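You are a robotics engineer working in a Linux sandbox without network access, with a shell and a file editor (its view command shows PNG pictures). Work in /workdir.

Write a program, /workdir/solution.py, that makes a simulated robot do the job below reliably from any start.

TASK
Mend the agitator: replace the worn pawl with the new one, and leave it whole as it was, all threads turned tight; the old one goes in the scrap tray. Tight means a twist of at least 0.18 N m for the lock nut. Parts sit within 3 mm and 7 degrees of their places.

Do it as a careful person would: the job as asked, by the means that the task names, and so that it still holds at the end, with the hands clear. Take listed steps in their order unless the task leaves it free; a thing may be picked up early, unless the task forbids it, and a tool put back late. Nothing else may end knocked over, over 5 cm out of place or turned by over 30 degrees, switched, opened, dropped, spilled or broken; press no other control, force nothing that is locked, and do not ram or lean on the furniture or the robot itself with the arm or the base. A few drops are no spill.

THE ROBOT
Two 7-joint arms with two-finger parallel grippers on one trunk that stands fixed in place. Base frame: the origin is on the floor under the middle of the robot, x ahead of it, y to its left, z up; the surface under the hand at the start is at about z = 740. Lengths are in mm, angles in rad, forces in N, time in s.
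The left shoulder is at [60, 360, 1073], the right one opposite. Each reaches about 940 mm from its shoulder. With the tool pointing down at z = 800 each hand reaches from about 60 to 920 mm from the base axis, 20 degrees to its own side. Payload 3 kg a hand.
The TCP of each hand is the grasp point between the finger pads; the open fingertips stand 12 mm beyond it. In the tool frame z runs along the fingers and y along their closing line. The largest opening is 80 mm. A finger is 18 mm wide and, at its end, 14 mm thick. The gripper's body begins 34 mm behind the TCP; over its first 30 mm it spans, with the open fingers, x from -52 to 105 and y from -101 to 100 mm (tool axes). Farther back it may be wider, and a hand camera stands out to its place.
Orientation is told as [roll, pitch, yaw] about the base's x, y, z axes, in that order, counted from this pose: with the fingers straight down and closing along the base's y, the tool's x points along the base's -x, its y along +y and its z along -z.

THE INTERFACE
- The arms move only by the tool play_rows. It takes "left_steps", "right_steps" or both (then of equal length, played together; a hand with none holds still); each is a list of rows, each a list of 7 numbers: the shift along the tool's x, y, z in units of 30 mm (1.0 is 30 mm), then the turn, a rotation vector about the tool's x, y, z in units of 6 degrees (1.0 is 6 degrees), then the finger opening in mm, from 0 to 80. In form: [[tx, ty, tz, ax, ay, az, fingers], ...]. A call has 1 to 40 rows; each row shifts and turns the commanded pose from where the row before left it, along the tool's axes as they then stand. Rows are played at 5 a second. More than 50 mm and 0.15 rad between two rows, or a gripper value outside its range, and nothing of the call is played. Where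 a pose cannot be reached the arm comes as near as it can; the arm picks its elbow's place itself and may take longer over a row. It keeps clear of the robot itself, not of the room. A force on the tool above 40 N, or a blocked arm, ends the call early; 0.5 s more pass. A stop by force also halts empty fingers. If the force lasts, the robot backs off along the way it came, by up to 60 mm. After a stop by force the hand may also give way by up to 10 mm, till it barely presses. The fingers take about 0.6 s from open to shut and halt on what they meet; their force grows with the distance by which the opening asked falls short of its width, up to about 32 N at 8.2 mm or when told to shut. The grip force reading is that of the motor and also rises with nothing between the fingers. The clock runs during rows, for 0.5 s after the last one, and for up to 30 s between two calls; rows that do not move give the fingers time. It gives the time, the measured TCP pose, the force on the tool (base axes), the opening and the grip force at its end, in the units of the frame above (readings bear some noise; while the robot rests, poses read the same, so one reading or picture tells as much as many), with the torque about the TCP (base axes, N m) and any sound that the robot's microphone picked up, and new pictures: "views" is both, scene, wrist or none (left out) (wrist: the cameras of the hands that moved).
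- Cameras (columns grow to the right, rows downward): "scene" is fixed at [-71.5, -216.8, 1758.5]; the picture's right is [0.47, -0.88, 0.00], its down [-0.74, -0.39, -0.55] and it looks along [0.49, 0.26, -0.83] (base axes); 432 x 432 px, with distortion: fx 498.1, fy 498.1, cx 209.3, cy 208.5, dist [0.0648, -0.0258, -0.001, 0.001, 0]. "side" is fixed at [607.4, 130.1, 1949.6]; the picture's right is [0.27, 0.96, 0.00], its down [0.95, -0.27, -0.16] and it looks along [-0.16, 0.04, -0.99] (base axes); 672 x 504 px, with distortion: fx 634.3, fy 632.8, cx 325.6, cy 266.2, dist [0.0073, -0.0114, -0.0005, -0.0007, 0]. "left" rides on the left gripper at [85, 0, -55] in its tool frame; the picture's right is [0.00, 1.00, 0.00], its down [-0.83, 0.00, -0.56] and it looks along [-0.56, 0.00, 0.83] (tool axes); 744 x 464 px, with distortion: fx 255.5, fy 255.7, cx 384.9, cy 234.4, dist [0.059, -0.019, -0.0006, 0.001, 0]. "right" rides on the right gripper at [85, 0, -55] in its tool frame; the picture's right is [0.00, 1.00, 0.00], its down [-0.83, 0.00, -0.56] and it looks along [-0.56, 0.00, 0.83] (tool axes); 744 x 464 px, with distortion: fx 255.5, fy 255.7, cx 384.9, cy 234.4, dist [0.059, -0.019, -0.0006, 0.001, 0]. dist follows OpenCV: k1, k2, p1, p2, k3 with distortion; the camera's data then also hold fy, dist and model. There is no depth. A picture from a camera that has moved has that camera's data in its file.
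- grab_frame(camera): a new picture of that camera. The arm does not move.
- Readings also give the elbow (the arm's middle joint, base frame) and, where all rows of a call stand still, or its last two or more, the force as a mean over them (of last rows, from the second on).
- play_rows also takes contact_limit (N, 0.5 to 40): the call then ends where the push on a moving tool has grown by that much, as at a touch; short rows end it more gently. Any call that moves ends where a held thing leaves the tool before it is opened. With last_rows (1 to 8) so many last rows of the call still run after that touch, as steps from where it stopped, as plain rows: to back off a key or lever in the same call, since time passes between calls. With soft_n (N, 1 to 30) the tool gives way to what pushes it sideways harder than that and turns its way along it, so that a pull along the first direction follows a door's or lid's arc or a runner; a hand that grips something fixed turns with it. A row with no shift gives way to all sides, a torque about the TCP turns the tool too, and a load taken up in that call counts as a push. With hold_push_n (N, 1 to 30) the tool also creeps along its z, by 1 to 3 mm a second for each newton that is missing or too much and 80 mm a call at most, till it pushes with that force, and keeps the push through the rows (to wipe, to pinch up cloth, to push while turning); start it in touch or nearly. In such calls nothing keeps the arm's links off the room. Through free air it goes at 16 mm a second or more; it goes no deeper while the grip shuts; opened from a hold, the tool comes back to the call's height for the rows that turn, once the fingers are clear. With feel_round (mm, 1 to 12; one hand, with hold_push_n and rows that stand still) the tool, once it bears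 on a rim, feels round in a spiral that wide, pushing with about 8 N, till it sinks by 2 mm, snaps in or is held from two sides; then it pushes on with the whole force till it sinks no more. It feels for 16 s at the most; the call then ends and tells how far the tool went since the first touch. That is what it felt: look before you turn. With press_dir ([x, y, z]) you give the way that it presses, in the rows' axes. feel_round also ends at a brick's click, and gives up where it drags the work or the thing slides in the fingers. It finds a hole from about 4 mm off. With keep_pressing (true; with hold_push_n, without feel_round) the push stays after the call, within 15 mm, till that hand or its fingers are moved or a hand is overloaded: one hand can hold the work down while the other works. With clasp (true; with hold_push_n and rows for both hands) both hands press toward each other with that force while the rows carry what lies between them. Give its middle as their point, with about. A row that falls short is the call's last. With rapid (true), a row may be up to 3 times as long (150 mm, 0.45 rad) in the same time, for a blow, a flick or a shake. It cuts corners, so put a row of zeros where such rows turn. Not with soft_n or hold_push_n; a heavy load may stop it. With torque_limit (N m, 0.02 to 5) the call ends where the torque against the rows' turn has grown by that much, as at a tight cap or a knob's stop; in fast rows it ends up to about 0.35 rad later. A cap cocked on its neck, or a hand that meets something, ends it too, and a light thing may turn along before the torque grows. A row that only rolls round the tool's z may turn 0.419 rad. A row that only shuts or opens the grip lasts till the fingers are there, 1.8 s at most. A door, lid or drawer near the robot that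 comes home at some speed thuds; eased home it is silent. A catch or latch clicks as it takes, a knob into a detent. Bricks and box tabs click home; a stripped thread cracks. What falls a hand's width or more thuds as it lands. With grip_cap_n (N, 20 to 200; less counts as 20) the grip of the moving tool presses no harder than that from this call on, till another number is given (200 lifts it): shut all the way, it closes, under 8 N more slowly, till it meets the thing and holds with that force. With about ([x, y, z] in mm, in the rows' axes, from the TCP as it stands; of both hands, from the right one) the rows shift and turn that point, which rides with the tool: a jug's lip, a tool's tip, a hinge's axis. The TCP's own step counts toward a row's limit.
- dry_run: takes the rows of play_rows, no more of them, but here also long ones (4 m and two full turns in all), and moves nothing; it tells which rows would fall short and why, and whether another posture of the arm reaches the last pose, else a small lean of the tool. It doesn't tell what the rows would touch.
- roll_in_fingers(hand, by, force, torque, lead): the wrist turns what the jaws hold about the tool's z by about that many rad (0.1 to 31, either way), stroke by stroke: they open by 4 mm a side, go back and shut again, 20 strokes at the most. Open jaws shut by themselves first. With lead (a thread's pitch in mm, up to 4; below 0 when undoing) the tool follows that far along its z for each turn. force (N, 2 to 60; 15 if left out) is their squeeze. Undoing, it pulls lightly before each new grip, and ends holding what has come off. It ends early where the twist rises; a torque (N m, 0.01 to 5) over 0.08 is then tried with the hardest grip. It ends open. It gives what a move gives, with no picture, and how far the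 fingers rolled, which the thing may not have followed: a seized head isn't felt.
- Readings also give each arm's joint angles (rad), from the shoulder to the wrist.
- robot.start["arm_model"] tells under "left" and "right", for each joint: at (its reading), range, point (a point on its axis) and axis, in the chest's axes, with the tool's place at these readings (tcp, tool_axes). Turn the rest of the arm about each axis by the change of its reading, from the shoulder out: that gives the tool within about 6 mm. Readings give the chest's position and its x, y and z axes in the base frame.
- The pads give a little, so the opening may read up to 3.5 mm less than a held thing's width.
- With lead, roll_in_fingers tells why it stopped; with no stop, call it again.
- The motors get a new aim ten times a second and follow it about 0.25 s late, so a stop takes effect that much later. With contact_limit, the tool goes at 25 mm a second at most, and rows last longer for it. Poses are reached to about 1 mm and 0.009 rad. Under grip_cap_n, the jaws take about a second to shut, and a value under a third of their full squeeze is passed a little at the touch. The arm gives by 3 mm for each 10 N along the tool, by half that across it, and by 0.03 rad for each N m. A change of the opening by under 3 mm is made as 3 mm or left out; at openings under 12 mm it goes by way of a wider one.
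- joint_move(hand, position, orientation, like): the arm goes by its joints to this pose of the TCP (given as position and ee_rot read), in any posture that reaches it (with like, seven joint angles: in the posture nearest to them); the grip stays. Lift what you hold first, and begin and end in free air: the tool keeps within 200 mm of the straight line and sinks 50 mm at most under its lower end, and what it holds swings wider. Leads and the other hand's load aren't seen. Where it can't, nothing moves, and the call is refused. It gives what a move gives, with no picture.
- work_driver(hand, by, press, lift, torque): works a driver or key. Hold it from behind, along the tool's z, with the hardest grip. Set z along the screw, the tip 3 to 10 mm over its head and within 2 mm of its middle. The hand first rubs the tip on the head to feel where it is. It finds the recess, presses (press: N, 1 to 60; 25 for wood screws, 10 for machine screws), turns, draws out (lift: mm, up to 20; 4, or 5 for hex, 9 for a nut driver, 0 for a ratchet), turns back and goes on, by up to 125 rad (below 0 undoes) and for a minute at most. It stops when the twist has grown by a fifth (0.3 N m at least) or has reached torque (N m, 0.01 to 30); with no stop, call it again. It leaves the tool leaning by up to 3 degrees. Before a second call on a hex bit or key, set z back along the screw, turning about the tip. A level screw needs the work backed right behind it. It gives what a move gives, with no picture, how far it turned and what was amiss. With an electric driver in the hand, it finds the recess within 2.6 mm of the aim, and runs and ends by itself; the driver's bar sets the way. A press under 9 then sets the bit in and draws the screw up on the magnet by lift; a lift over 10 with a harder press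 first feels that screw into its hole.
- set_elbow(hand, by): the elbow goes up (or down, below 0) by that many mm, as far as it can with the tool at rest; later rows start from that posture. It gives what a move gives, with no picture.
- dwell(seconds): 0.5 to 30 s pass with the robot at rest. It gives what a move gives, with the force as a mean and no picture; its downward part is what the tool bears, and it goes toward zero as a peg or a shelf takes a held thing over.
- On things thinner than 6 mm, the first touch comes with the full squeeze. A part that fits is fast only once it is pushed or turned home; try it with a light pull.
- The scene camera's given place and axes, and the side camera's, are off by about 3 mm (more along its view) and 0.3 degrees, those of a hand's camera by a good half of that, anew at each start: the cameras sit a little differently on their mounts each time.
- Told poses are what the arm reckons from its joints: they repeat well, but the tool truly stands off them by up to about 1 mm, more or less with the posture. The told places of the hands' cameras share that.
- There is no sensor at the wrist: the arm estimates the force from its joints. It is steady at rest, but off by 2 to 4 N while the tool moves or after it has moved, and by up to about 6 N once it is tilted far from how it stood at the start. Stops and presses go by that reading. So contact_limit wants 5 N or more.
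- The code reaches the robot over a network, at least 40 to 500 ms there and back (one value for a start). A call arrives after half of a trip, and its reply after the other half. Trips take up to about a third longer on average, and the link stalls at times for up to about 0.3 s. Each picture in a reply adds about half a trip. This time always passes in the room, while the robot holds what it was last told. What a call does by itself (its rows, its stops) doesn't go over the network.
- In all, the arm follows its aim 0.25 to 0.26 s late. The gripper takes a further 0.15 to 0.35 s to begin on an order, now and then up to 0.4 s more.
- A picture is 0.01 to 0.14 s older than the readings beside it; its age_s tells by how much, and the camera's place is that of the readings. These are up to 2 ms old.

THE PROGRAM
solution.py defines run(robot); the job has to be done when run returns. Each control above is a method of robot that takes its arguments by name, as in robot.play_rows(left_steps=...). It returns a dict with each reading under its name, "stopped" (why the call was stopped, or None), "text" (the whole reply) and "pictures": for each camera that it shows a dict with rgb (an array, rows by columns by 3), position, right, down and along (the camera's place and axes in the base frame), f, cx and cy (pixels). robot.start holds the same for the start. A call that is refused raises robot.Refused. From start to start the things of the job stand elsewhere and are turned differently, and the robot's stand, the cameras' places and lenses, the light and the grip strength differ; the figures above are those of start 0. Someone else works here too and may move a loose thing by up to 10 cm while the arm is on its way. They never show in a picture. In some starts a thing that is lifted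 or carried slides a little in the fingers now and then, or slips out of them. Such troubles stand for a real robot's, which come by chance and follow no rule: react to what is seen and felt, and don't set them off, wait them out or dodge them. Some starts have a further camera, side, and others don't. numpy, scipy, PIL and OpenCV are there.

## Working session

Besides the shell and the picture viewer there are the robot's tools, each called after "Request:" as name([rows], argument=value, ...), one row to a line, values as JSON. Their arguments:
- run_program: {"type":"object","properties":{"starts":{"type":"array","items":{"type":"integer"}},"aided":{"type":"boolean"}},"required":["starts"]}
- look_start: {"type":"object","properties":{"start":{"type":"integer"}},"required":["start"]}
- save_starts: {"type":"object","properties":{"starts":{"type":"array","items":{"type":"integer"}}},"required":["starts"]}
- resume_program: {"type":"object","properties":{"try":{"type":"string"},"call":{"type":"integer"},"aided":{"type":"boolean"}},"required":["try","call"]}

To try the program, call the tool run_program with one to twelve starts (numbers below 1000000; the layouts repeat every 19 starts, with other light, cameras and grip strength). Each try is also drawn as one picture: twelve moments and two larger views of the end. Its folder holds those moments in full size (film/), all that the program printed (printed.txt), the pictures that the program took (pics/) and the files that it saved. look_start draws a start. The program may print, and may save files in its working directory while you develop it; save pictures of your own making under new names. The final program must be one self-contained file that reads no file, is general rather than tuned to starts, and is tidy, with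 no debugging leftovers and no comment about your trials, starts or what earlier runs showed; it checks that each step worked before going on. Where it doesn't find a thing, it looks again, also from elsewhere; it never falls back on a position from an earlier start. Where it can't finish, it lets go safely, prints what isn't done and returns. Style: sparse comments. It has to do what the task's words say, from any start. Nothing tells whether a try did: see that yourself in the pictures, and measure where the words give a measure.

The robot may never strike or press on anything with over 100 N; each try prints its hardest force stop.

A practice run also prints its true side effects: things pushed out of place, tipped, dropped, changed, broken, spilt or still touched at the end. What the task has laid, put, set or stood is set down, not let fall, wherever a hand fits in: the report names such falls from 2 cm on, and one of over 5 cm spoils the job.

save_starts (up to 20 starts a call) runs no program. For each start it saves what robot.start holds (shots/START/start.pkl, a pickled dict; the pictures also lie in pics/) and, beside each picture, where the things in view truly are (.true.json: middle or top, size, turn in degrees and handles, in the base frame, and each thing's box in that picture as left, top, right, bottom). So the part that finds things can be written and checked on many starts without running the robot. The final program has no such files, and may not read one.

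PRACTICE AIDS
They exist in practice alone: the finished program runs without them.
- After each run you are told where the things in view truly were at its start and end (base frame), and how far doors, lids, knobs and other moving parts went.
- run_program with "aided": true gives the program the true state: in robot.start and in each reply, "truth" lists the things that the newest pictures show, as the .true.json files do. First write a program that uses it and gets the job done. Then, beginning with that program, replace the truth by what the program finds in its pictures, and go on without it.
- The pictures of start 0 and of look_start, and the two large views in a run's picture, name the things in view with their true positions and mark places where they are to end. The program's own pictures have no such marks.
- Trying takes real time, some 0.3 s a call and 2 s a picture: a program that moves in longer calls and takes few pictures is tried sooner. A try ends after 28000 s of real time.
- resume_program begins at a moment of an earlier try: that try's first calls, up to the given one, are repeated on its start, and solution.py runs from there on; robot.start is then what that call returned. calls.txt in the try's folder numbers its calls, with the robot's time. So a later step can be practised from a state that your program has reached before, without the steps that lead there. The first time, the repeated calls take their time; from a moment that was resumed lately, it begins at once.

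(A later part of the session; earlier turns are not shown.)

```bash
cd /workdir && cat src/f_hands.py
```

```text
@dataclass(eq=False)
class Grip:
    """A way to take a part: by a point on its axis, height over its middle, that lies depth beyond the TCP.

    spare is the opening beyond its width, tip_to the lean in which a toppled part is to be set down.
    """

    arm: Arm
    part: Part
    yaw: float
    lean: float
    height: float
    depth: float
    cost: float = 0.0
    spare: float = 24.0
    overhead: bool = False
    tip_to: float = None

    @property
    def axes(self):
        return hand_pose(self.yaw, self.lean)

    @property
    def position(self):
        point = self.part.centre + self.height * self.part.axes[:, 2] - self.depth * self.axes[:, 2]
        return at(point, max(point[2], TABLE + 2.5 - (hand_points(80) @ self.axes[2]).min()))

    @property
    def width(self):
        _, width = self.part.neck if self.part.upright else self.part.waist
        return width or float(np.ptp(self.part.body() @ self.axes[:, 1]))

    @property
    def opening(self):
        return min(80.0, self.width + self.spare)

    def clears_palm(self):
        return ((self.part.body() - self.position) @ self.axes[:, 2]).min() > -33

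    def lookouts(self):
        """Where the hand looks from: high up, with the camera over the part, and just over it."""
        position = self.position
        hover = position + 135 * UP + (25 + (0.4 if self.lean > 0 else 1.3) * self.lean) * heading(self.yaw)
        near = at(position, max(self.part.top[2] + 32, position[2] + 28))
        if not self.overhead:
            return [hover, near]
        over = self.part.top - self.axes @ [68.0, 0.0, 50.0]
        over[2] = max(over[2], near[2])
        return [over, near] if self.part.place == "seat" else [hover, over, near]


class Hands:
    """Moving, searching, gripping and setting down, with both arms."""

    def __init__(self, robot, parts):
        self.robot = robot
        self.arms = self.left, self.right = Arm(robot, "left"), Arm(robot, "right")
        self.room = Room(parts)

    def other(self, arm):
        return self.right if arm is self.left else self.left

    def rate(self, arm, positions, axes, points, skip=(), agitator=True):
        """Room round the hand and ease of the arm, each the least over the positions."""
        room = min(self.room.clearance(position + points @ axes.T, skip, agitator) for position in positions)
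        ease = np.inf
        for position in positions:
            if room < 2 or ease < 0 or arm.is_barred(position, axes):
                return room, -1.0
            posture, here = arm.chain.solve(position, axes)
            ease = min(ease, here)
            if posture is not None:
                room = min(room, self.room.clearance(arm.chain.forearm(posture), skip))
        return room, ease

    def best_grip(self, grips, least_room=3.0, least_ease=0.08):
        best, best_score = None, -np.inf
        for grip in sorted(grips, key=lambda grip: grip.cost):
            if 2 - grip.cost <= best_score:
                break
            room, ease = self.rate(grip.arm, [grip.position] + grip.lookouts(), grip.axes, hand_points(grip.opening),
                                   [grip.part], grip.part.place != "seat")
            score = min(room / 25, 1) + min(ease / 0.4, 1) - grip.cost
            if room >= least_room and ease >= least_ease and score > best_score and grip.clears_palm():
                best, best_score = grip, score
        return best

    def route(self, arm, goal, axes):
        """Poses along a clear way, from over the hand to the goal. A load is carried low."""
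        start = at(arm.aim, 0), arm.aim_axes
        poses = [start] + arm.path(start, (at(goal, 0), axes), 25, 8)
        points = np.array([arm.points(*pose) for pose in poses])
        least = ndimage.maximum_filter1d((self.room.safe_height(points) - points[..., 2]).max(axis=1), 3)
        straight = np.linspace(arm.aim[2], goal[2], len(poses))
        if arm.load:
            straight[1:-1] = TABLE
        index = np.arange(len(poses))
        heights = (np.maximum(least, straight) - 22 * np.abs(index[:, None] - index)).max(axis=1)
        return [(at(position, z), pose) for (position, pose), z in zip(poses, heights)] + [(goal, axes)]

    def follow(self, arm, route):
        first, *across, last, goal = route
        for (position, axes), via in ((first, ()), (last, across), (goal, ())):
            if norm(position - arm.aim) > 1.5 or angle_between(axes, arm.aim_axes) > 1:
                arm.go(position, axes, via=via)

    def rise(self, arm):
        if arm.aim[2] < HIGH - 5:
            self.follow(arm, self.route(arm, arm.high_point(arm.aim, arm.aim_axes), arm.aim_axes))

    def go_home(self, arm):
        if norm(arm.position - arm.home) > 20:
            self.rise(arm)
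            if not arm.swing(arm.home, hand_pose()):
                arm.move(arm.home, hand_pose())

    def travel(self, arm, goal, axes, onward=()):
        """Go to a pose, in a posture from which the onward positions can be reached too."""
        self.go_home(self.other(arm))
        high, home = (arm.high_point(goal, axes), axes), (arm.home, hand_pose())
        ways = [[], [high], [home, high]]
        if abs(lean_of(axes) - lean_of(arm.axes)) > 25 and not arm.load:
            ways.pop(0)
        for swings in ways:
            for pose in swings:
                self.rise(arm)
                arm.swing(*pose)
            route = self.route(arm, goal, axes)
            if arm.can_follow(route + [(position, axes) for position in onward]):
                return self.follow(arm, route)
        arm.give_up(goal, axes)

    def scan(self, view, arm=None, farthest=800):
        """Follow the things on the table in a picture."""
        view = copy.copy(view)
        view.hidden = view.hidden.copy()
        view.hide(self.room.axis + rings((112, 14), (58, 150), (20, SHAFT_TOP - TABLE)))
        if arm and arm.load:
            view.hide(arm.position + (arm.load_offset + 1.3 * (arm.load_points() - arm.load_offset)) @ arm.axes.T)
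        for part in self.room.parts:
            if part.place in ("table", "lost"):
                part.track(view, self.room.standing([part]), farthest)
        self.room.mark(view)

    def look(self, arm):
        view = arm.look()
        self.scan(view, arm)
        return view

    def look_over(self, point, yaw):
        """A picture of the table round a point; None if no hand gets there."""
        position, axes = at(point, TABLE + 270), hand_pose(yaw)
        if self.room.clearance(position + hand_points(80) @ axes.T) < 20:
            position = at(point, HIGH)
        arm = max(self.arms, key=lambda arm: arm.chain.solve(position, axes)[1])
        if self.rate(arm, [position], axes, hand_points(80))[1] < 0.1:
            return None
        with suppress(Unreachable):
            arm.opening = 80.0
            self.travel(arm, position, axes)
            return self.look(arm)

    def search(self, part):
        """Look for a lost part from one place after another; True once it is seen."""
        axis = self.room.axis
        last = axis + [0, -200, 0] if part.centre is None else part.centre
        stands = [(last, yaw) for yaw in (0, -90, 90)]
        stands += [(axis + [x, y, 0], yaw) for x, y, yaw in ((-120, 260, 0), (60, 170, -40), (-150, 0, 0), (-120, -260, 0),
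                                                             (60, -170, 40), (140, -330, 0))]
        for point, yaw in stands:
            self.look_over(point, yaw)
            if part.place != "lost":
                return True
        for arm in self.arms:
            self.go_home(arm)
        self.scan(View(self.robot.grab_frame(camera="scene")["pictures"]["scene"]), farthest=1600)
        return part.place != "lost"

    def approach(self, grip):
        """Come down over a part, looking; gives the last two views, or None if the part is elsewhere."""
        arm, planned, views = grip.arm, grip.part.centre, []
        arm.opening = grip.opening
        first, *onward = grip.lookouts()
        self.travel(arm, first, grip.axes, onward + [grip.position])
        for number in range(len(onward) + 1):
            if number:
                arm.go(grip.lookouts()[number], grip.axes)
            views.append(self.look(arm))
            if apart(grip.part.centre, planned) > 20:
                return None
        return views[-2:]

    def close_on(self, grip):
        """Go down from the last lookout and take the part; False if the fingers don't find it."""
        arm, part = grip.arm, grip.part
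        slack = 7 if part.tumbled else 3
        arm.settle(grip.position + 8 * UP, grip.axes)
        if not arm.move(grip.position, grip.axes, step=3, contact_limit=6):
            arm.move(grip.position, grip.axes, step=3, contact_limit=6)
        if arm.position[2] < grip.position[2] + slack:
            arm.fingers(0)
            if abs(arm.width + 0.8 - grip.width) < slack:
                self.hold(arm, part)
                return True
            arm.fingers(grip.opening)
        arm.go(grip.lookouts()[-1], grip.axes, step=15)
        return False

    def hold(self, arm, part):
        arm.load, arm.load_width, part.place, part.misses = part, arm.width, "hand", []
        arm.load_offset = arm.axes.T @ (part.centre - arm.position) * [1, 0, 1]
        arm.load_axes = arm.aim_axes.T @ part.axes

    def standing_pose(self, arm, spot, axes, level=TABLE):
        """Where the TCP is when the load stands on a spot."""
        return at(spot - axes @ arm.load_offset, level - arm.points(np.zeros(3), axes)[:, 2].min())

    def can_stand(self, arm, spot, axes, level=TABLE, skip=(), least_room=15.0, least_ease=0.25):
        position = self.standing_pose(arm, spot, axes, level)
        points = np.r_[hand_points(min(80, arm.load_width + 24)), arm.load_points()]
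        room, ease = self.rate(arm, [position, position + 135 * UP], axes, points, skip)
        return room >= least_room and ease >= least_ease

    def places(self, arm, poses, near, suits):
        """Spots and hand poses for standing the load: easy ones that suit it first."""
        spots, part = self.room.free_spots(arm.load, near), copy.copy(arm.load)
        for least_ease, choice, reach, choosy in ((0.5, 3, 25, True), (0.35, 5, 60, True), (0.2, 12, 150, True),
                                                  (0.2, 5, 60, False), (0.1, 12, 150, False)):
            for spot in spots[:reach]:
                for axes in poses[:choice]:
                    part.lay(spot, axes @ arm.load_axes)
                    if self.can_stand(arm, spot, axes, least_ease=least_ease) and (not choosy or suits(part)):
                        yield spot, axes

    def put_on_table(self, arm, yaw, lean, near, suits=lambda part: True):
        """Stand the load on a free spot, with the hand's yaw as near to the given one as may be."""
        poses = [hand_pose(yaw + slack, lean) for slack in sorted(range(-150, 181, 30), key=abs)]
        for _ in range(6):
            spot, axes = next(self.places(arm, poses, near, suits), (None, None))
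            if spot is None:
                break
            with suppress(Unreachable):
                target = self.standing_pose(arm, spot, axes)
                self.travel(arm, target + 40 * UP, axes, [target])
                self.look(arm)
                if self.can_stand(arm, spot, axes, least_room=8, least_ease=0):
                    return self.set_down(arm, spot, axes)
        raise Failed(f"there is no free place for the {arm.load.name}")

    def set_down(self, arm, spot, axes, level=TABLE):
        part = arm.load
        arm.lower(self.standing_pose(arm, spot, axes, level), axes, step=4)
        part.lay(arm.position + arm.axes @ arm.load_offset, arm.axes @ arm.load_axes, level)
        part.doubt, part.examined = (20.0, False) if part.tumbled else (2.0, part.examined)
        arm.fingers(min(80, arm.load_width + (24 if level == TABLE else 10)))
        arm.move(at(arm.aim, max(part.top[2] + 32, arm.aim[2] + 28)), step=15)
```

```bash
cd /workdir && cat src/g_job.py
```

```text
@dataclass
class Seat:
    """Where a part sat, and the hand that took it from there."""

    centre: np.ndarray
    yaw: float
    arm: Arm
    axes: np.ndarray


class Job(Hands):
    """The repair, step by step."""

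    def __init__(self, robot):
        pawl = np.r_[box((-6, 5.6), (-11, 11), (-6.5, 8.5)), box((-4.7, 4.3), (-9.7, 9.7), (-8.5,))]
        tray = np.r_[box((-60, 60), (-39, 39), (-14, 14)), box((-54, 54), (-45, 45), (-14, 14))]
        self.cap = Part("cap", "blue", rings((28.6, 30.3), (27.8, -30.3)), 211.3, perch=2, neck=(13.5, 58), waist=(0, 57))
        self.nut = Part("lock nut", "black", rings((15.2, 8), (15.2, -2), (7, -8)), 197, perch=8, neck=(6, 30), waist=(3, 30))
        self.auger = Part("auger", "white", rings((25, 46), (28, 40), (53, -8), (55, -32), (42, -46)), 143,
                          neck=(40, 56), waist=(38, 56), tilts=(117, 180))
        self.retainer = Part("retainer", "black", rings((11, 10), (28, -5), (28, -10)), 137,
                             neck=(8.8, 22), waist=(-7.5, 56), tilts=(140, 180))
        self.worn = Part("worn pawl", "brown", pawl, 118.5)
        self.new = Part("new pawl", "orange", pawl, 118.5)
        self.tray = Part("scrap tray", "red", tray, tilts=())
        self.new.place = self.tray.place = "lost"
        self.stack = [self.cap, self.nut, self.auger, self.retainer]
        super().__init__(robot, self.stack + [self.worn, self.new, self.tray])

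    def steps(self):
        yield "find the agitator, the new pawl and the tray", self.survey
        for part in self.stack:
            yield f"take off the {part.name}", lambda part=part: self.take_off(part)
        yield "find the worn pawl", self.find_worn
        yield "put the worn pawl in the scrap tray", self.scrap_worn
        yield "fit the new pawl", self.fit_new
        for part in reversed(self.stack):
            yield f"refit the {part.name}", lambda part=part: self.put_back(part)

    def carry_out(self, step):
        """Do a step, and take it up again after a slip or a bad fit."""
        for tries_left in range(5, -1, -1):
            try:
                return step()
            except (Dropped, Misplaced) as trouble:
                if not tries_left:
                    raise
                print(f"Trying again: {trouble}.")
                if isinstance(trouble, Dropped):
                    self.recover(trouble.arm, trouble.part)

    def recover(self, arm, part):
        """Get clear of a part that has slipped and find where it came to rest."""
        part.lose()
        arm.fingers(min(80, arm.load_width + 10))
        arm.move(arm.aim + 40 * UP, step=8)
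        self.locate(part)

    # Looking

    def first_views(self):
        yield from (arm.first_view for arm in self.arms)
        yield from (View(picture) for name, picture in self.robot.start["pictures"].items() if name in ("scene", "side"))
        for x, y in ((600, 250), (450, 100), (650, 50), (450, 400)):
            self.left.swing(np.array([x, y, HIGH + 80]), hand_pose())
            yield self.left.look()

    def survey(self):
        arm, cap = self.left, self.cap
        level = cap.level - cap.half_height
        self.go_home(self.right)
        for view in self.first_views():
            for _ in range(3):
                found = cap.sightings(view, level)
                if not found or cap.centre is not None and apart(found[0].centre, cap.centre) < 10:
                    break
                cap.centre = found[0].centre
                if not arm.swing(at(cap.centre, HIGH), hand_pose()):
                    arm.move(at(cap.centre, HIGH), hand_pose())
                view = arm.look()
            if found:
                break
            cap.centre = None
        else:
            raise Failed("the agitator could not be found")
        cap.centre, views = found[0].centre, []
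        for yaw in (95, 5, -85, -175):
            arm.move(at(cap.centre, cap.top[2] + 50), hand_pose(bearing(cap.centre - arm.chain.shoulder) + yaw))
            views.append(arm.look())
        if not self.measure(cap, views):
            raise Failed("the cap could not be measured")
        self.set_axis(cap)
        for each in [self.left.first_view, self.right.first_view, view] + views:
            self.scan(each)
        for part in (self.new, self.tray):
            self.find(part)

    def set_axis(self, part):
        self.room.axis = at(part.centre, TABLE)
        for other in self.stack:
            if other.place == "seat" and other != part:
                other.centre = at(part.centre, other.level)

    def marks(self, part, shift=(0.0, 0.0, 0.0), twist=0.0):
        """The outlines by which a part is measured: pairs of paint and points."""
        centre = part.centre + shift
        if part.place != "seat":
            if part == self.auger and part.upright:
                return [("dark", centre + rings((4.8, 46)))]
            return [(part.paint, part.body(shift, twist))]
        if part in (self.cap, self.nut):
            return [("blue" if part == self.cap else "dark", part.body(shift))]
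        if part == self.new:
            return [("orange", part.body(shift, twist).clip([-np.inf, -np.inf, TABLE + 115], np.inf))]
        base = centre - (part.level - TABLE) * UP
        if part == self.auger:
            return [("light", base + rings((108.7, 12), count=64))]
        carrier = rings((37.6, 115), (37.6, 100), count=48)
        if part == self.retainer:
            return [("dark", base + carrier)]
        base = base - PAWL_CIRCLE * heading(part.yaw + twist)
        pawl = box((PAWL_CIRCLE - 6, PAWL_CIRCLE + 5.6), (-11, 11), (115, 127))
        return [("dark", base + carrier)] + [("orange", base + pawl @ turn("z", part.yaw + twist + yaw).T)
                                             for yaw in (90, 180, 270)]

    def measure(self, part, views, lift=1.0):
        """Fit a part's place to close views; lift is the doubt about its height. Gives the match, 0 if it is poor."""
        shift = best_shift(views[:1], self.marks(part), 12)
        change, match = fit_outline(views, lambda change: self.marks(part, shift + change[:3], change[3]),
                                    (3, 3, lift, 8 if part.has_yaw else 0.01))
        if match < 0.45:
            return 0.0
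        part.centre, part.yaw, part.doubt = part.centre + shift + change[:3], part.yaw + change[3], 1.0
        return match

    def find(self, part):
        """Get hold of a lost part's place: on the table, in the tray or back on its seat."""
        if part.place != "lost" or self.search(part):
            return
        if part == self.worn and self.in_tray(self.look_over(self.tray.centre, 0)):
            part.place = "tray"
        elif part.seat and not part.ruled_out(part.seat.centre):
            self.note_seated(part, part.perch)
        else:
            raise Failed(f"the {part.name} could not be found")

    def note_seated(self, part, height=0.0):
        part.place, part.centre, part.yaw, part.rest = "seat", part.seat.centre + height * UP, part.seat.yaw, part.rests[0]
        part.tumbled = False

    def miss(self, part):
        """Note that a part isn't where or how it was thought to be."""
        part.misses.append(part.centre)
        if part.place == "table" or part.seat and part.ruled_out(part.centre):
            part.lose()

    def unsure(self, part):
        return part.place == "lost" or part.place == "table" and not part.examined and (part.tumbled or part == self.new)

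    def locate(self, part):
        """Make sure of where a part is and how it lies."""
        for attempt in range(8):
            self.find(part)
            if not self.unsure(part):
                return
            with suppress(Unreachable):
                self.examine(part, wrap(70 * attempt, 240))
        raise Failed(f"the {part.name} could not be made out")

    def examine(self, part, liked_yaw):
        """Find out from close by which way up a part lies and where it faces."""
        depth = max(np.ptp(part.points @ rest[2]) for rest in part.rests) + 4 - part.half_height
        grip = self.best_grip(Grip(arm, part, liked_yaw + yaw, lean, 0, depth, abs(lean) / 40 + abs(yaw) / 400, 80, overhead=True)
                              for arm in self.arms for yaw in range(-180, 180, 20) for lean in (0, -20, 20))
        if grip is None:
            return self.miss(part)
        views = self.approach(grip)
        if views is None:
            return
        trials = [seen for seen in part.sightings(views[0]) if apart(seen.centre, part.centre) < 25] if part.tumbled else [part]
        best, best_match = None, 0.0
        for trial in trials:
            match = self.measure(trial, views, 4 if part.tumbled else 1) + part.likeness(trial)
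            lift = trial.centre[2] - trial.half_height - TABLE
            if match > best_match and -3 < lift < (10 if self.room.on_plate(trial) else 2.5):
                best, best_match = trial, match
        if best is None:
            return self.miss(part)
        part.adopt(best)
        part.examined = True
        if part == self.new and not part.lying:
            self.find_teeth(views[0])
        if part == self.cap and not part.lying:
            part.rest = part.rests[-1 if self.shows_socket(views[0]) else 0]
        if part.examined and part.upright and not self.room.on_plate(part):
            part.tumbled = False

    def find_teeth(self, view):
        """Turn the new pawl toward its teeth, which ripple one long edge; their phase tells which way is up."""
        pawl, along = self.new, np.linspace(-9.5, 9.5, 39)
        wave = np.hanning(43)[2:-2] * np.exp(2j * np.pi * along / 4.4)
        edge = box((4.4, 5.0, 5.6), along, (8.5,))
        ripples = []
        for yaw in (pawl.yaw, pawl.yaw + 180):
            pixels = view.project(pawl.centre + edge @ turn("z", yaw).T)
            lines = np.array([view.sample(paint, pixels) for paint in ("orange", "light")]).reshape(6, -1)
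            ripples.append((lines - lines.mean(axis=1, keepdims=True)) @ wave)
        front, back = np.abs(ripples).sum(axis=1)
        pawl.examined = max(front, back) > 2 * min(front, back)
        pawl.yaw = wrap(pawl.yaw + 180 * (back > front))
        self.ripples = ripples[int(back > front)]
        phase = np.angle(ripples[int(back > front)].sum(), deg=True)
        pawl.rest = pawl.rests[-1 if pawl.tumbled and abs(wrap(phase - 60)) > 90 else 0]

    def shows_socket(self, view):
        """Whether the cap turns its underside up, which has a small ring in its middle."""
        profile = [view.sample("light", view.project(self.cap.top + rings((radius, 0)))).mean() for radius in range(1, 13)]
        self.profile = np.array(profile)
        return np.ptp(profile) > 0.1

    def in_tray(self, view):
        """Whether a picture shows something lying in the tray."""
        outlines = view.blobs("red") if view else []
        if not outlines:
            return False
        inside = cv2.fillConvexPoly(np.zeros_like(view.hidden), max(outlines, key=cv2.contourArea).astype(np.int32), 1)
        odd = cv2.erode(inside, np.ones((9, 9), np.uint8)) & (view.paints["red"] < 0.45) & (view.hidden == 0)
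        return cv2.erode(odd, np.ones((3, 3), np.uint8)).sum() > 8

    # Taking

    def round_grips(self, part):
        lean, depth, liked = (43, 3.7, 90) if part == self.retainer else (0, 0, 0)
        liked = yaw_of(part.seat.axes) if part.seat else liked
        return [Grip(self.left, part, liked + yaw, lean, part.neck[0], depth, abs(yaw) / 400, overhead=not lean)
                for yaw in range(-180, 180, 30)]

    def pocket_grip(self, arm, pawl, cost=0.0):
        """The grip that fits beside the shaft: by the pawl's ends, leaning over its teeth."""
        return Grip(arm, pawl, wrap(pawl.yaw + 180), -35, 9.9, 4.4, cost, spare=16)

    def plain_grips(self, part, arms):
        """Grips from above, for moving a part as it lies."""
        height, depth = (part.neck[0], 0) if part.upright else (part.waist[0], 6 * part.round_body)
        step = 90 if not part.round_body else 180 if part.lying else 30
        return [Grip(arm, part, wrap(part.yaw + yaw), lean, height, depth, 0.5 + abs(lean) / 50 + abs(wrap(part.yaw + yaw)) / 600)
                for arm in arms for yaw in range(0, 360, step) for lean in (0, -20, 20, -33, 33)]

    def righting_grips(self, part):
        """Grips from the side of a toppled part's top, from which the hand can tip it up."""
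        if part.upright or part == self.worn:
            return []
        step = 360 if part.lying else 30 if part.round_body else 90
        return [Grip(arm, part, wrap(part.yaw + yaw + 180 * (lean < 0)), lean, part.waist[0], 10, cost, tip_to=50 if lean < 0 else -33)
                for arm in self.arms for yaw in range(0, 360, step)
                for lean, cost in ((50, 0), (-33, 0), (43, 0.2), (-25, 0.2), (35, 0.4))]

    def inspect(self, grip):
        """Come down over a part and fit the grip to it; False if the grip has to be planned anew."""
        part, before, opening = grip.part, grip.part.centre, grip.opening
        views = self.approach(grip)
        if views is None or self.unsure(part):
            return False
        if not self.measure(part, views, 3 if part.place == "seat" and part.seat else 1):
            self.miss(part)
            return False
        if part.place == "seat" and part == self.auger and apart(part.centre, before) < 3:
            part.centre = before
        elif part.place == "seat" and part in self.stack and not part.seat:
            self.set_axis(part)
        error = wrap(part.yaw - grip.yaw, 90) if part.has_yaw else 0.0
        grip.yaw += error
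        return abs(error) < 20 and abs(opening - grip.opening) < 4

    def take(self, part, grips):
        """Get a part into one of the wanted grips, standing it up or moving it first if need be."""
        for _ in range(16):
            self.locate(part)
            seated = part.place == "seat"
            if seated:
                grip = wanted = self.best_grip(grips(part))
            else:
                wanted = self.best_grip(grips(part), 8, 0.15) if not part.tumbled or part == self.worn else None
                grip = wanted or self.best_grip(self.righting_grips(part)) or self.best_grip(self.plain_grips(part, self.arms))
            if grip is None:
                break
            try:
                if not self.inspect(grip):
                    continue
                if not self.close_on(grip):
                    self.miss(part)
                    continue
            except Unreachable:
                continue
            if seated:
                self.lift_off(grip)
            if wanted:
                return grip
            self.relocate(grip, grips)
        raise Failed(f"the {part.name} could not be gripped")

    def relocate(self, grip, grips):
        """Stand the held part, tipped up if the grip is for that, where it can be taken as wanted."""
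        part, yaw, near = grip.part, grip.yaw, grip.part.centre
        if part.upright or part == self.worn:
            side = part.seat.arm.sign if part != self.worn else -1
            near = self.room.axis + [-20, 230 * side, 0]
            yaw += yaw_of(part.seat.axes) + 180 - part.yaw if part == self.new else 0
        self.put_on_table(grip.arm, yaw, grip.tip_to or grip.lean, near,
                          lambda laid: self.best_grip(self.righting_grips(laid) or grips(laid), 12, 0.2))

    def lift_off(self, grip):
        """Draw the gripped part slowly off its seat."""
        arm, part = grip.arm, grip.part
        part.seat = part.seat or Seat(part.centre, part.yaw, arm, grip.axes)
        if part == self.nut:
            self.unscrew(arm)
        start = arm.aim
        arm.go(start + 20 * UP, step=2)
        if part in self.stack:
            arm.go(at(start, max(start[2] + 30, SHAFT_TOP + 20 - (arm.load_points() @ arm.axes[2]).min())), step=8)
        else:
            arm.go(arm.aim + 32 * heading(part.yaw), step=8)

    def unscrew(self, arm):
        depth = arm.load_offset[2]
        for stroke in range(7):
            if "come off" in arm.roll(by=-20, force=30, lead=-1.25, **({} if stroke else {"torque": 1.0})):
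                break
        else:
            self.note_seated(self.nut)
            arm.fingers(55)
            raise Misplaced("the lock nut does not come off")
        arm.fingers(0)
        self.nut.centre, arm.aim_axes = arm.position + depth * arm.axes[:, 2], arm.axes
        if abs(arm.width - arm.load_width) > 3:
            raise Dropped(arm, self.nut)
        self.hold(arm, self.nut)

    def take_off(self, part):
        if part.place == "seat":
            grip = self.take(part, self.round_grips)
            self.put_on_table(grip.arm, grip.yaw, grip.lean, self.room.axis + [-40, 200, 0],
                              lambda laid: self.best_grip(self.round_grips(laid), 12, 0.2))

    # The pawls

    def find_worn(self):
        arm, axis = self.left, self.room.axis
        for yaw in (0, -45, 45):
            with suppress(Unreachable):
                self.travel(arm, at(axis + 60 * heading(yaw), TABLE + 250), hand_pose(yaw))
            view = self.look(arm)
            pixels = view.project(axis + rings((PAWL_CIRCLE, 127), count=360))
            orange, brown = (ndimage.uniform_filter1d(view.sample(paint, pixels), 45, mode="wrap") for paint in ("orange", "brown"))
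            sound = np.array([np.roll(orange, -quarter) for quarter in (90, 180, 270)])
            pocket = int(np.argmax(sound.sum(axis=0) - orange))
            if np.median(sound[:, pocket]) > max(0.5, 2 * orange[pocket]) and brown[pocket] > 0.2:
                self.worn.yaw = float(pocket)
                self.worn.centre = at(axis + PAWL_CIRCLE * heading(pocket), self.worn.level)
                return
        raise Failed("no worn pawl is to be seen in the carrier")

    def scrap_worn(self):
        pawl = self.worn
        arms = [arm for arm in self.arms if arm.chain.solve(self.tray.top + 100 * UP, hand_pose(0, -20))[1] > 0.1]

        def grips(part):
            if part.place == "seat":
                return [self.pocket_grip(arm, part, 0 if arm in arms else 0.7) for arm in self.arms]
            return self.plain_grips(part, arms or self.arms)

        for _ in range(3):
            self.locate(pawl)
            if pawl.place == "tray":
                return
            grip = self.take(pawl, grips)
            if self.lay_in_tray(grip.arm):
                return
            arms = [self.other(grip.arm)]
            self.relocate(grip, grips)
        raise Failed("the scrap tray could not be reached")

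    def tray_pose(self, arm):
        yaws = sorted(range(-180, 180, 20), key=lambda yaw: abs(wrap(yaw - self.tray.yaw - 90, 180)) + 0.4 * abs(yaw))
        leans = sorted((0, -20, 20), key=lambda lean: abs(lean - lean_of(arm.axes)))
        poses = (hand_pose(yaw, lean) for least_ease in (0.3, 0.1) for lean in leans for yaw in yaws
                 if self.can_stand(arm, self.tray.centre, hand_pose(yaw, lean), TRAY_FLOOR, [self.tray], 10, least_ease))
        return next(poses, None)

    def lay_in_tray(self, arm):
        """Set the worn pawl down in the tray; False if this arm can't."""
        for _ in range(6):
            axes, spot = self.tray_pose(arm), self.tray.centre
            if axes is None:
                break
            target = self.standing_pose(arm, spot, axes, TRAY_FLOOR)
            with suppress(Unreachable):
                self.travel(arm, target + 42 * UP, axes, [target, target + 130 * UP])
                view = self.look(arm)
                floor = view.project(at(spot, TRAY_FLOOR) + rings((28, 0)))
                if np.sum(view.shows(floor) & (view.sample("red", floor) < 0.4)) > 0.35 * view.shows(floor).sum():
                    arm.go(target + 130 * UP)
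                    self.look(arm)
                    continue
                self.set_down(arm, spot, axes, TRAY_FLOOR)
                self.worn.place = "tray"
                arm.move(target + 110 * UP)
                if not self.in_tray(self.look(arm)):
                    self.worn.lose()
                    raise Misplaced("the worn pawl is not in the tray")
                return True
        return False

    def fit_new(self):
        seat = self.new.seat = self.worn.seat
        grip = self.take(self.new, lambda pawl: [self.pocket_grip(seat.arm, pawl)])
        self.let_go(grip, self.insert(grip.arm, 18, 1.5, 32 * heading(seat.yaw)))

    # Building up

    def insert(self, arm, height, slack, aside=0.0):
        """Lower the load from a height onto its seat, feeling for the way in where it sticks.

        slack is how early a touch may come, since a part can slide down in the fingers.
        """
        part, axes = arm.load, arm.load.seat.axes
        target = part.seat.centre - axes @ arm.load_offset
        depth = target[2] + part.perch
        self.travel(arm, target + aside + (height + 8) * UP, axes, [target])
        for _ in range(3):
            arm.go(target + (height + 5) * UP, axes, step=8)
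            arm.settle(target + height * UP, axes)
            for _ in range(3):
                gap = arm.lower(at(arm.aim, depth), axes)
                if gap < slack:
                    return True
                held = "two sides" in arm.press_down(10, feel_round=4)
                left = arm.position[2] - depth
                if left < slack + 5 * held:
                    return True
                if left > gap - 1.5:
                    break
            arm.go(at(arm.aim, target[2] + height), step=5)
        raise Failed(f"the {part.name} does not go into its place")

    def press_cap(self, arm):
        """Push the cap home; True once it has snapped."""
        touch = arm.position
        for newtons in (22, 30):
            if "snap" not in arm.sounds:
                arm.press_down(newtons, rows=10)
        if "snap" not in arm.sounds:
            arm.move(arm.aim + 8 * UP, step=3)
            arm.move(at(arm.aim, touch[2] - 16), step=1.5, contact_limit=36)
        return "snap" in arm.sounds

    def screw_on(self, arm):
        """Turn the nut down; True once it is tight."""
        return any("twist" in arm.roll(by=25, force=20, lead=1.25, torque=0.3) for _ in range(7))

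    def put_back(self, part):
        grip = self.take(part, self.round_grips)
        height = SHAFT_TOP + 14 - (part.level - part.half_height)
        if part == self.cap:
            grip.arm.sounds = ""
            fast = self.insert(grip.arm, height, 2.5) and self.press_cap(grip.arm)
        elif part == self.nut:
            fast = self.insert(grip.arm, height, 6) and self.screw_on(grip.arm)
        else:
            fast = self.insert(grip.arm, height, 10)
        self.let_go(grip, fast)

    def let_go(self, grip, fast):
        """Release a fitted part, draw back and see that it sits."""
        arm, part = grip.arm, grip.part
        arm.fingers(grip.opening)
        self.note_seated(part)
        grip.yaw, views = yaw_of(arm.axes), []
        for position in grip.lookouts()[::-1]:
            arm.move(position, grip.axes, step=15)
            views.insert(0, self.look(arm))
        if part in (self.auger, self.retainer):
            return
        if not (self.measure(part, views, 3) and fast and part.centre[2] < part.seat.centre[2] + 2.2):
            raise Misplaced(f"the {part.name} does not sit fast in its place")

    def withdraw(self):
        """Stand whatever is held on the table and take both hands away."""
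        for arm in self.arms:
            if arm.load:
                with suppress(Failed):
                    arm.move(arm.aim + 20 * UP, step=4)
                    self.put_on_table(arm, yaw_of(arm.axes), lean_of(arm.axes), arm.position)
            if arm.load:
                with suppress(Dropped):
                    arm.lower(at(arm.aim, TABLE + 15), arm.aim_axes, step=5)
            arm.fingers(min(80, arm.width + 12))
        for arm in self.arms:
            self.go_home(arm)


def run(robot):
    job = Job(robot)
    steps = list(job.steps())
    try:
        while steps:
            job.carry_out(steps[0][1])
            steps.pop(0)
    except (Failed, robot.Refused) as reason:
        print(f"Stopped: {reason}.")
        print("Not done: " + "; ".join(name for name, _ in steps) + ".")
    else:
        print("The agitator is mended.")
    try:
        job.withdraw()
    except (Failed, robot.Refused) as reason:
        print(f"The hands are not clear: {reason}.")
```

```bash
cd /workdir && cat dev.py toss.py plan.py build.sh force.sh why.sh tossum.py ov.py
```

```text
# ---- development logging ----
import pickle, traceback, time, os
np.set_printoptions(suppress=True, precision=1, linewidth=220)
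LOG = open('log.txt', 'w')
def log(*a): print(*a, file=LOG, flush=True)
TRUTH, COUNT, JOB, NOW = {}, [0], [None], [0]
NAMES = {'cap': 'softener cap', 'lock nut': 'lock nut', 'auger': 'agitator auger', 'retainer': 'pawl retainer', 'worn pawl': 'worn pawl', 'new pawl': 'new pawl', 'scrap tray': 'scrap tray'}
def extra(r): return ' | '.join(l for l in r['text'].split('\n') if l and not l.startswith(('left_', 'right_', 'chest', 't:', 'left joints', 'right joints', 'head pan', 'taken')))
def note(r):
    for t in r.get('truth') or []:
        if 'centre' not in t or t['name'] == 'ratchet pawl': continue
        k = (t['centre'], t['yaw'], t['tilt'])
        if TRUTH.get(t['name']) != k: log('      truth', t['name'], *k)
        TRUTH[t['name']] = k
class Spy:
    def __init__(s, robot): s.r = robot; s.start = robot.start; s.Refused = robot.Refused; s.n = 0
    def __getattr__(s, name):
        def call(**kw):
            s.n += 1
            r = getattr(s.r, name)(**kw)
            side = kw.get('hand') or ('left' if 'left_steps' in kw else 'right')
            opts = {k: v for k, v in kw.items() if k not in ('left_steps', 'right_steps', 'hand', 'like', 'position', 'orientation', 'press_dir')}
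            if name == 'dry_run':
                if 'fall short' in r['text']: log(f'  #{s.n} DRY', r['text'][:160])
            elif f'{side}_position' in r:
                NOW[0] = r['t']; R = Rotation.from_euler('xyz', r[f'{side}_ee_rot']).as_matrix() @ TOOL_DOWN
                log(f'  #{s.n} {r["t"]:.0f}s {side[0]} {name[:4]} {np.array(r[side+"_position"])} y{yaw_of(R):.0f} l{lean_of(R):.0f} w{r[side+"_gripper_width"]} F{np.array(r[side+"_force"])} q{np.array(r[side+"_joint angles"])}', opts or '', extra(r)[:230])
            if r.get('pictures'): note(r)
            return r
        return call
_look = Arm.look
def look(s):
    v = _look(s); COUNT[0] += 1; pic = dict(s.reply['pictures'][s.side]); pic['png'] = cv2.imencode('.png', pic.pop('rgb'))[1]
    v.number = COUNT[0]
    load = s.load and dict(name=s.load.name, offset=s.load_offset, axes=s.load_axes)
    parts = {p.name: (p.place, p.centre, p.yaw, p.rest) for p in JOB[0].room.parts}
    pickle.dump(dict(pic=pic, side=s.side, p=s.position, R=s.axes, w=s.width, mount=s.mount, table=s.table_colour, truth=dict(TRUTH), load=load, parts=parts, axis=JOB[0].room.axis), open(f'{COUNT[0]:03d}.pkl', 'wb'))
    m = ''
    if s.load and NAMES[s.load.name] in TRUTH:
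        t = TRUTH[NAMES[s.load.name]]; m = f'inhand err {s.axes.T @ (np.array(t[0]) - s.position) - s.load_offset} tilt {t[2]}'
    log(f'    pic {COUNT[0]}', m)
    return v
Arm.look = look
_fit = fit_outline
LAST = [None]
def fit_outline(*a, **k):
    LAST[0] = _fit(*a, **k); return LAST[0]
def wrapm(cls, name, show):
    f = getattr(cls, name)
    def g(s, *a, **k):
        t = time.process_time()
        try: r = f(s, *a, **k)
        except Exception as e:
            log('!!', name, type(e).__name__, e); raise
        m = show(s, a, r)
        if m is not None: log(f'* {name}', m, f'({time.process_time()-t:.1f}cpu)')
        return r
    setattr(cls, name, g)
def versus(p):
    t = TRUTH.get(NAMES[p.name])
    return f'{p.name} {p.place} {p.centre} yaw {p.yaw:.0f}' + (f' ERR {p.centre - t[0]} {wrap(p.yaw - t[1]):.0f}' if t and p.centre is not None else '')
def tilt(p): return np.degrees(np.arccos(p.rest[2, 2]))
def versus(p):
    t = TRUTH.get(NAMES[p.name])
    return f'{p.name} {p.place} {p.centre} yaw {p.yaw:.0f} tilt {tilt(p):.0f}' + (f' ERR {p.centre - t[0]} {wrap(p.yaw - t[1]):.0f} ttilt {t[2]}' if t and p.centre is not None else '')
wrapm(Job, 'measure', lambda s, a, r: f'pics {[getattr(v,"number",0) for v in a[1]]} match {LAST[0][1]:.2f} ' + versus(a[0]))
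wrapm(Job, 'find_teeth', lambda s, a, r: f'{s.new.examined} pic {a[0].number} amp {np.abs(s.ripples)} ph {np.angle(s.ripples, deg=True)} ' + versus(s.new))
wrapm(Job, 'shows_socket', lambda s, a, r: f'{r} pic {a[0].number} {100 * s.profile} ' + versus(s.cap))
wrapm(Job, 'examine', lambda s, a, r: f'{a[0].examined} tumbled {a[0].tumbled} pic {COUNT[0]} ' + versus(a[0]))
wrapm(Job, 'inspect', lambda s, a, r: f'{r} {a[0].arm.side} yaw {a[0].yaw:.0f} lean {a[0].lean} ' + versus(a[0].part))
wrapm(Job, 'close_on', lambda s, a, r: f'{r} {a[0].arm.load_offset}')
wrapm(Job, 'in_tray', lambda s, a, r: f'{r} pic {COUNT[0]}')
for n in ('survey', 'find_worn', 'scrap_worn', 'fit_new', 'take_off', 'put_back', 'withdraw', 'search', 'relocate', 'put_on_table', 'insert', 'recover', 'miss', 'lay_in_tray', 'press_cap', 'screw_on'):
    wrapm(Job, n, lambda s, a, r: f'DONE {r if isinstance(r, (bool, np.bool_)) else ""} {[x.name for x in a if isinstance(x, Part)]} t={NOW[0]}')
wrapm(Job, 'travel', lambda s, a, r: None)
wrapm(Arm, 'swing', lambda s, a, r: None if r else f'REFUSED {a[0]}')
_track = Part.track
def track(s, *a):
    old = s.centre; _track(s, *a)
    if s.centre is not old and (old is None or apart(old, s.centre) > 6): log('* track', versus(s))
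Part.track = track
_init = Job.__init__
def init(s, robot):
    JOB[0] = s; note(robot.start); _init(s, robot); log('mounts', s.left.mount, s.right.mount, s.left.calibrated, s.right.calibrated)
Job.__init__ = init
_run = run
def run(robot):
    try: _run(Spy(robot))
    except Exception:
        log(traceback.format_exc()); print('CRASH', traceback.format_exc()[-400:])


def toss(job, part, grips, rng):
    grip = job.take(part, grips); arm = grip.arm
    t = TRUTH.get(NAMES[part.name])
    log(f'TAKEN {part.name} ttilt {t[2]} yawerr {wrap(part.yaw - t[1]):.0f} t={NOW[0]:.0f}')
    side = arm.sign
    for k in range(40):
        spots = job.room.free_spots(part, job.room.axis + [rng.uniform(-120, 60), side * rng.uniform(170, 330), 0])
        spot = spots[rng.integers(min(12, len(spots)))]
        axes = hand_pose(rng.uniform(-180, 180), rng.choice([-45, 70, 70, 0]))
        tip = angle_between(axes, turn('z', yaw_of(axes) - yaw_of(arm.axes)) @ arm.axes)
        h = rng.choice([25, 60, 120]) if tip > 55 else rng.choice([100, 160])
        pos = job.standing_pose(arm, spot, axes) + h * UP
        room, ease = job.rate(arm, [pos], axes, arm.points(np.zeros(3), np.eye(3)))
        if room > 15 and ease > .3 and (tip > 55 or k > 12 or rng.random() < .15):
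            try: job.travel(arm, pos, axes); break
            except Unreachable: pass
    part.centre = arm.position + arm.axes @ arm.load_offset
    arm.fingers(min(80, arm.load_width + 22)); job.robot.dwell(seconds=2)
    log(f'TOSS {part.name} h={h} tip={tip:.0f} t={NOW[0]:.0f}')
    job.recover(arm, part)

def tosses(job, part, grips, rng, n):
    try:
        for _ in range(n):
            job.carry_out(lambda: toss(job, part, grips, rng))
        def last():
            grip = job.take(part, grips); t = TRUTH.get(NAMES[part.name])
            log(f'TAKEN {part.name} ttilt {t[2]} yawerr {wrap(part.yaw - t[1]):.0f} t={NOW[0]:.0f}')
            job.put_on_table(grip.arm, grip.yaw, grip.lean, job.room.axis + [-40, 300 * grip.arm.sign, 0], lambda laid: job.best_grip(grips(laid), 12, .2))
        job.carry_out(last)
    except Failed as e:
        t = TRUTH.get(NAMES[part.name])
        log(f'GAVEUP {part.name}: {e} truth {np.array(t[0]) - job.room.axis} ttilt {t[2]} t={NOW[0]:.0f}')
        job.withdraw()
        if part.place != 'table': part.place = 'tray'

def run(robot):
    try:
        job = Job(Spy(robot)); rng = np.random.default_rng(int(abs(robot.start['left_position'][0] * 1000 + robot.start['right_position'][1] * 10)) + SEED)
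        job.survey()
        if PLAN.get('new pawl'):
            job.new.seat = Seat(job.room.axis + [0, 26, 118], 90, job.left, hand_pose(-90 + rng.uniform(-90, 200), -35))
            tosses(job, job.new, lambda p: [job.pocket_grip(job.left, p)], rng, PLAN['new pawl'])
        for part in job.stack:
            if not any(PLAN.get(p.name) for p in job.stack[job.stack.index(part):]): break
            job.carry_out(lambda: job.take_off(part))
            if PLAN.get(part.name): tosses(job, part, job.round_grips, rng, PLAN[part.name])
    except Exception:
        log(traceback.format_exc()); print('CRASH', traceback.format_exc()[-100:])
PLAN={'new pawl':3,'cap':2,'lock nut':2}; SEED=1
#!/bin/sh
cd /workdir; cat src/*.py > final.py; cat final.py dev.py $1 > solution.py; python -m py_compile solution.py && wc -l final.py
#!/bin/sh
f=$(ls -d /workdir/runs/$1_start$2)/log.txt
n=$(grep -n 'passed its limit\|blocked' $f | sed -n "${5:-1}p" | cut -d: -f1)
sed -n "$((n-${3:-5})),$((n+${4:-0}))p" $f | sed 's/; the commanded pose.*//; s/the force on the tool changed by as much as was asked/TOUCH/; s/stops so far[^|]*//; s/  */ /g' | cut -c1-${W:-220}
#!/bin/sh
# why.sh run start [before] [after] [match number]
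f=$(ls -d /workdir/runs/$1_start$2)/log.txt
n=$(grep -n '^!!' $f | sed -n "${5:-1}p" | cut -d: -f1)
sed -n "$((n-${3:-8})),$((n+${4:-0}))p" $f | sed 's/; the commanded pose.*//; s/the force on the tool changed by as much as was asked/TOUCH/; s/  */ /g' | cut -c1-${W:-250}
import glob,re,sys
for f in sorted(sum([glob.glob(f'runs/{r}*/log.txt') for r in sys.argv[1:]],[])):
    out=[]
    for l in open(f):
        if l.startswith('TOSS'): out.append('\n   '+l.split(' h=')[0][5:]+':')
        m=re.match(r'\* examine (\w+) tumbled (\w+) pic (\d+) (.*?) (table|lost|seat) .* tilt (\d+)(?: ERR \[(.*?)\] (\S+) ttilt (\d+))?',l)
        if m and out:
            if m[5]=='lost': out.append(f'MISS@{m[3]}(t{m[9]})')
            elif m[1]=='False': out.append(f'?@{m[3]}')
            else:
                ok=abs(int(m[6])-int(m[9]))<20
                out.append(f'{m[6]}' if ok else f'WRONG{m[6]}/{m[9]}@{m[3]}')
        if l.startswith('* close_on False'): out.append('nogrip')
        if l.startswith('* relocate'): out.append('>')
        if l.startswith('* search DONE False'): out.append('notfound')
        if l.startswith('!! travel Unreach'): out.append('U')
        if 'left the tool' in l and l.startswith('  #'): out.append('slip')
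        if 'passed its limit' in l or 'blocked' in l: out.append('FORCE')
        if l.startswith('TAKEN') and out: out.append('OK' if 'ttilt 0 ' in l and ('pawl' not in l or re.search(r'yawerr -?\d ',l)) else 'BAD '+l.strip())
        if l.startswith(('GAVEUP','Traceback')): out.append(l.strip()[:150])
    print(f[5:-8],' '.join(out).replace('\n  ',' |'))
import pickle,os,glob,sys
exec(open('/workdir/final.py').read())
from mont import mont
np.set_printoptions(precision=2,suppress=True,linewidth=200)
class FakeArm(Arm):
    def __init__(s,d):
        s.side=d['side']; s.position=d['p']; s.axes=d['R']; s.width=d['w']; s.mount=d['mount']; s.table_colour=d['table']; s.calibrated=True; s.load=None
        pic=dict(d['pic']); pic['rgb']=cv2.imdecode(pic['png'],1); s.reply={'pictures':{s.side:pic}}
def V(run,n):
    d=pickle.load(open((f'/workdir/runs/{run}' if os.path.isdir(f'/workdir/runs/{run}') else glob.glob(f'/workdir/runs/{run}*')[0])+f'/{n:03d}.pkl','rb')); a=FakeArm(d); v=a.view(); v.d=d; v.arm=a; v.rgb=a.reply['pictures'][a.side]['rgb']; return v
class R0: start=pickle.load(open('/workdir/shots/0/start.pkl','rb'))
def job(v):
    j=Job(R0); j.room.axis=v.d['axis']
    for p in j.room.parts: p.place,p.centre,p.yaw,p.rest=v.d['parts'][p.name]
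    return j
def draw(v,bodies,half=60,s=3,c=None,gamma=.7):
    im=v.rgb[:,:,::-1].copy(); im=(255*(im/255)**gamma).astype(np.uint8)
    im=cv2.resize(im,None,fx=s,fy=s,interpolation=cv2.INTER_CUBIC)
    for b in bodies: cv2.polylines(im,[(((v.silhouette(b)+.5)*s-.5)*8).round().astype(np.int32)],True,(255,0,255),1,cv2.LINE_AA,3)
    u,w=(v.project(np.concatenate(bodies).mean(0) if c is None else c)*s).astype(int); im=cv2.copyMakeBorder(im,half*s,half*s,half*s,half*s,0)
    return im[w:w+2*half*s,u:u+2*half*s]
def sheet(run,ns,out='v/a.png',cols=3,scale=.6):
    ims=[]
    for n in ns:
        im=V(run,n).rgb[:,:,::-1].copy(); cv2.putText(im,str(n),(6,26),0,.9,(0,255,255),2); ims.append(im)
    mont(ims,out,cols,scale)
def replay(run, n, start=None):
    """Job with the room as after picture n."""
    if start is not None: R0.start=pickle.load(open(f'/workdir/shots/{start}/start.pkl','rb'))
    v=V(run,n); j=job(v)
    for k in range(1,n+1):
        w=V(run,k)
        for p in j.room.parts: p.place,p.centre,p.yaw,p.rest=w.d['parts'][p.name]
        if w.d['axis'] is None:
            for p in j.room.parts: p.place,p.centre,p.yaw,p.rest=V(run,8).d['parts'][p.name]
        w.hide(j.room.axis + rings((112, 14), (58, 150), (20, SHAFT_TOP - TABLE))); j.room.mark(w)
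    for a in j.arms: j.room.mark(a.first_view)
    return j
def roommap(j,out='v/a.png'):
    im=np.dstack([j.room.bare*255,j.room.explained*128,(j.room.from_tall<0)*255]).astype(np.uint8)[::-1,::-1]
    cv2.imwrite(out,cv2.resize(im,None,fx=4,fy=4,interpolation=cv2.INTER_NEAREST))
```

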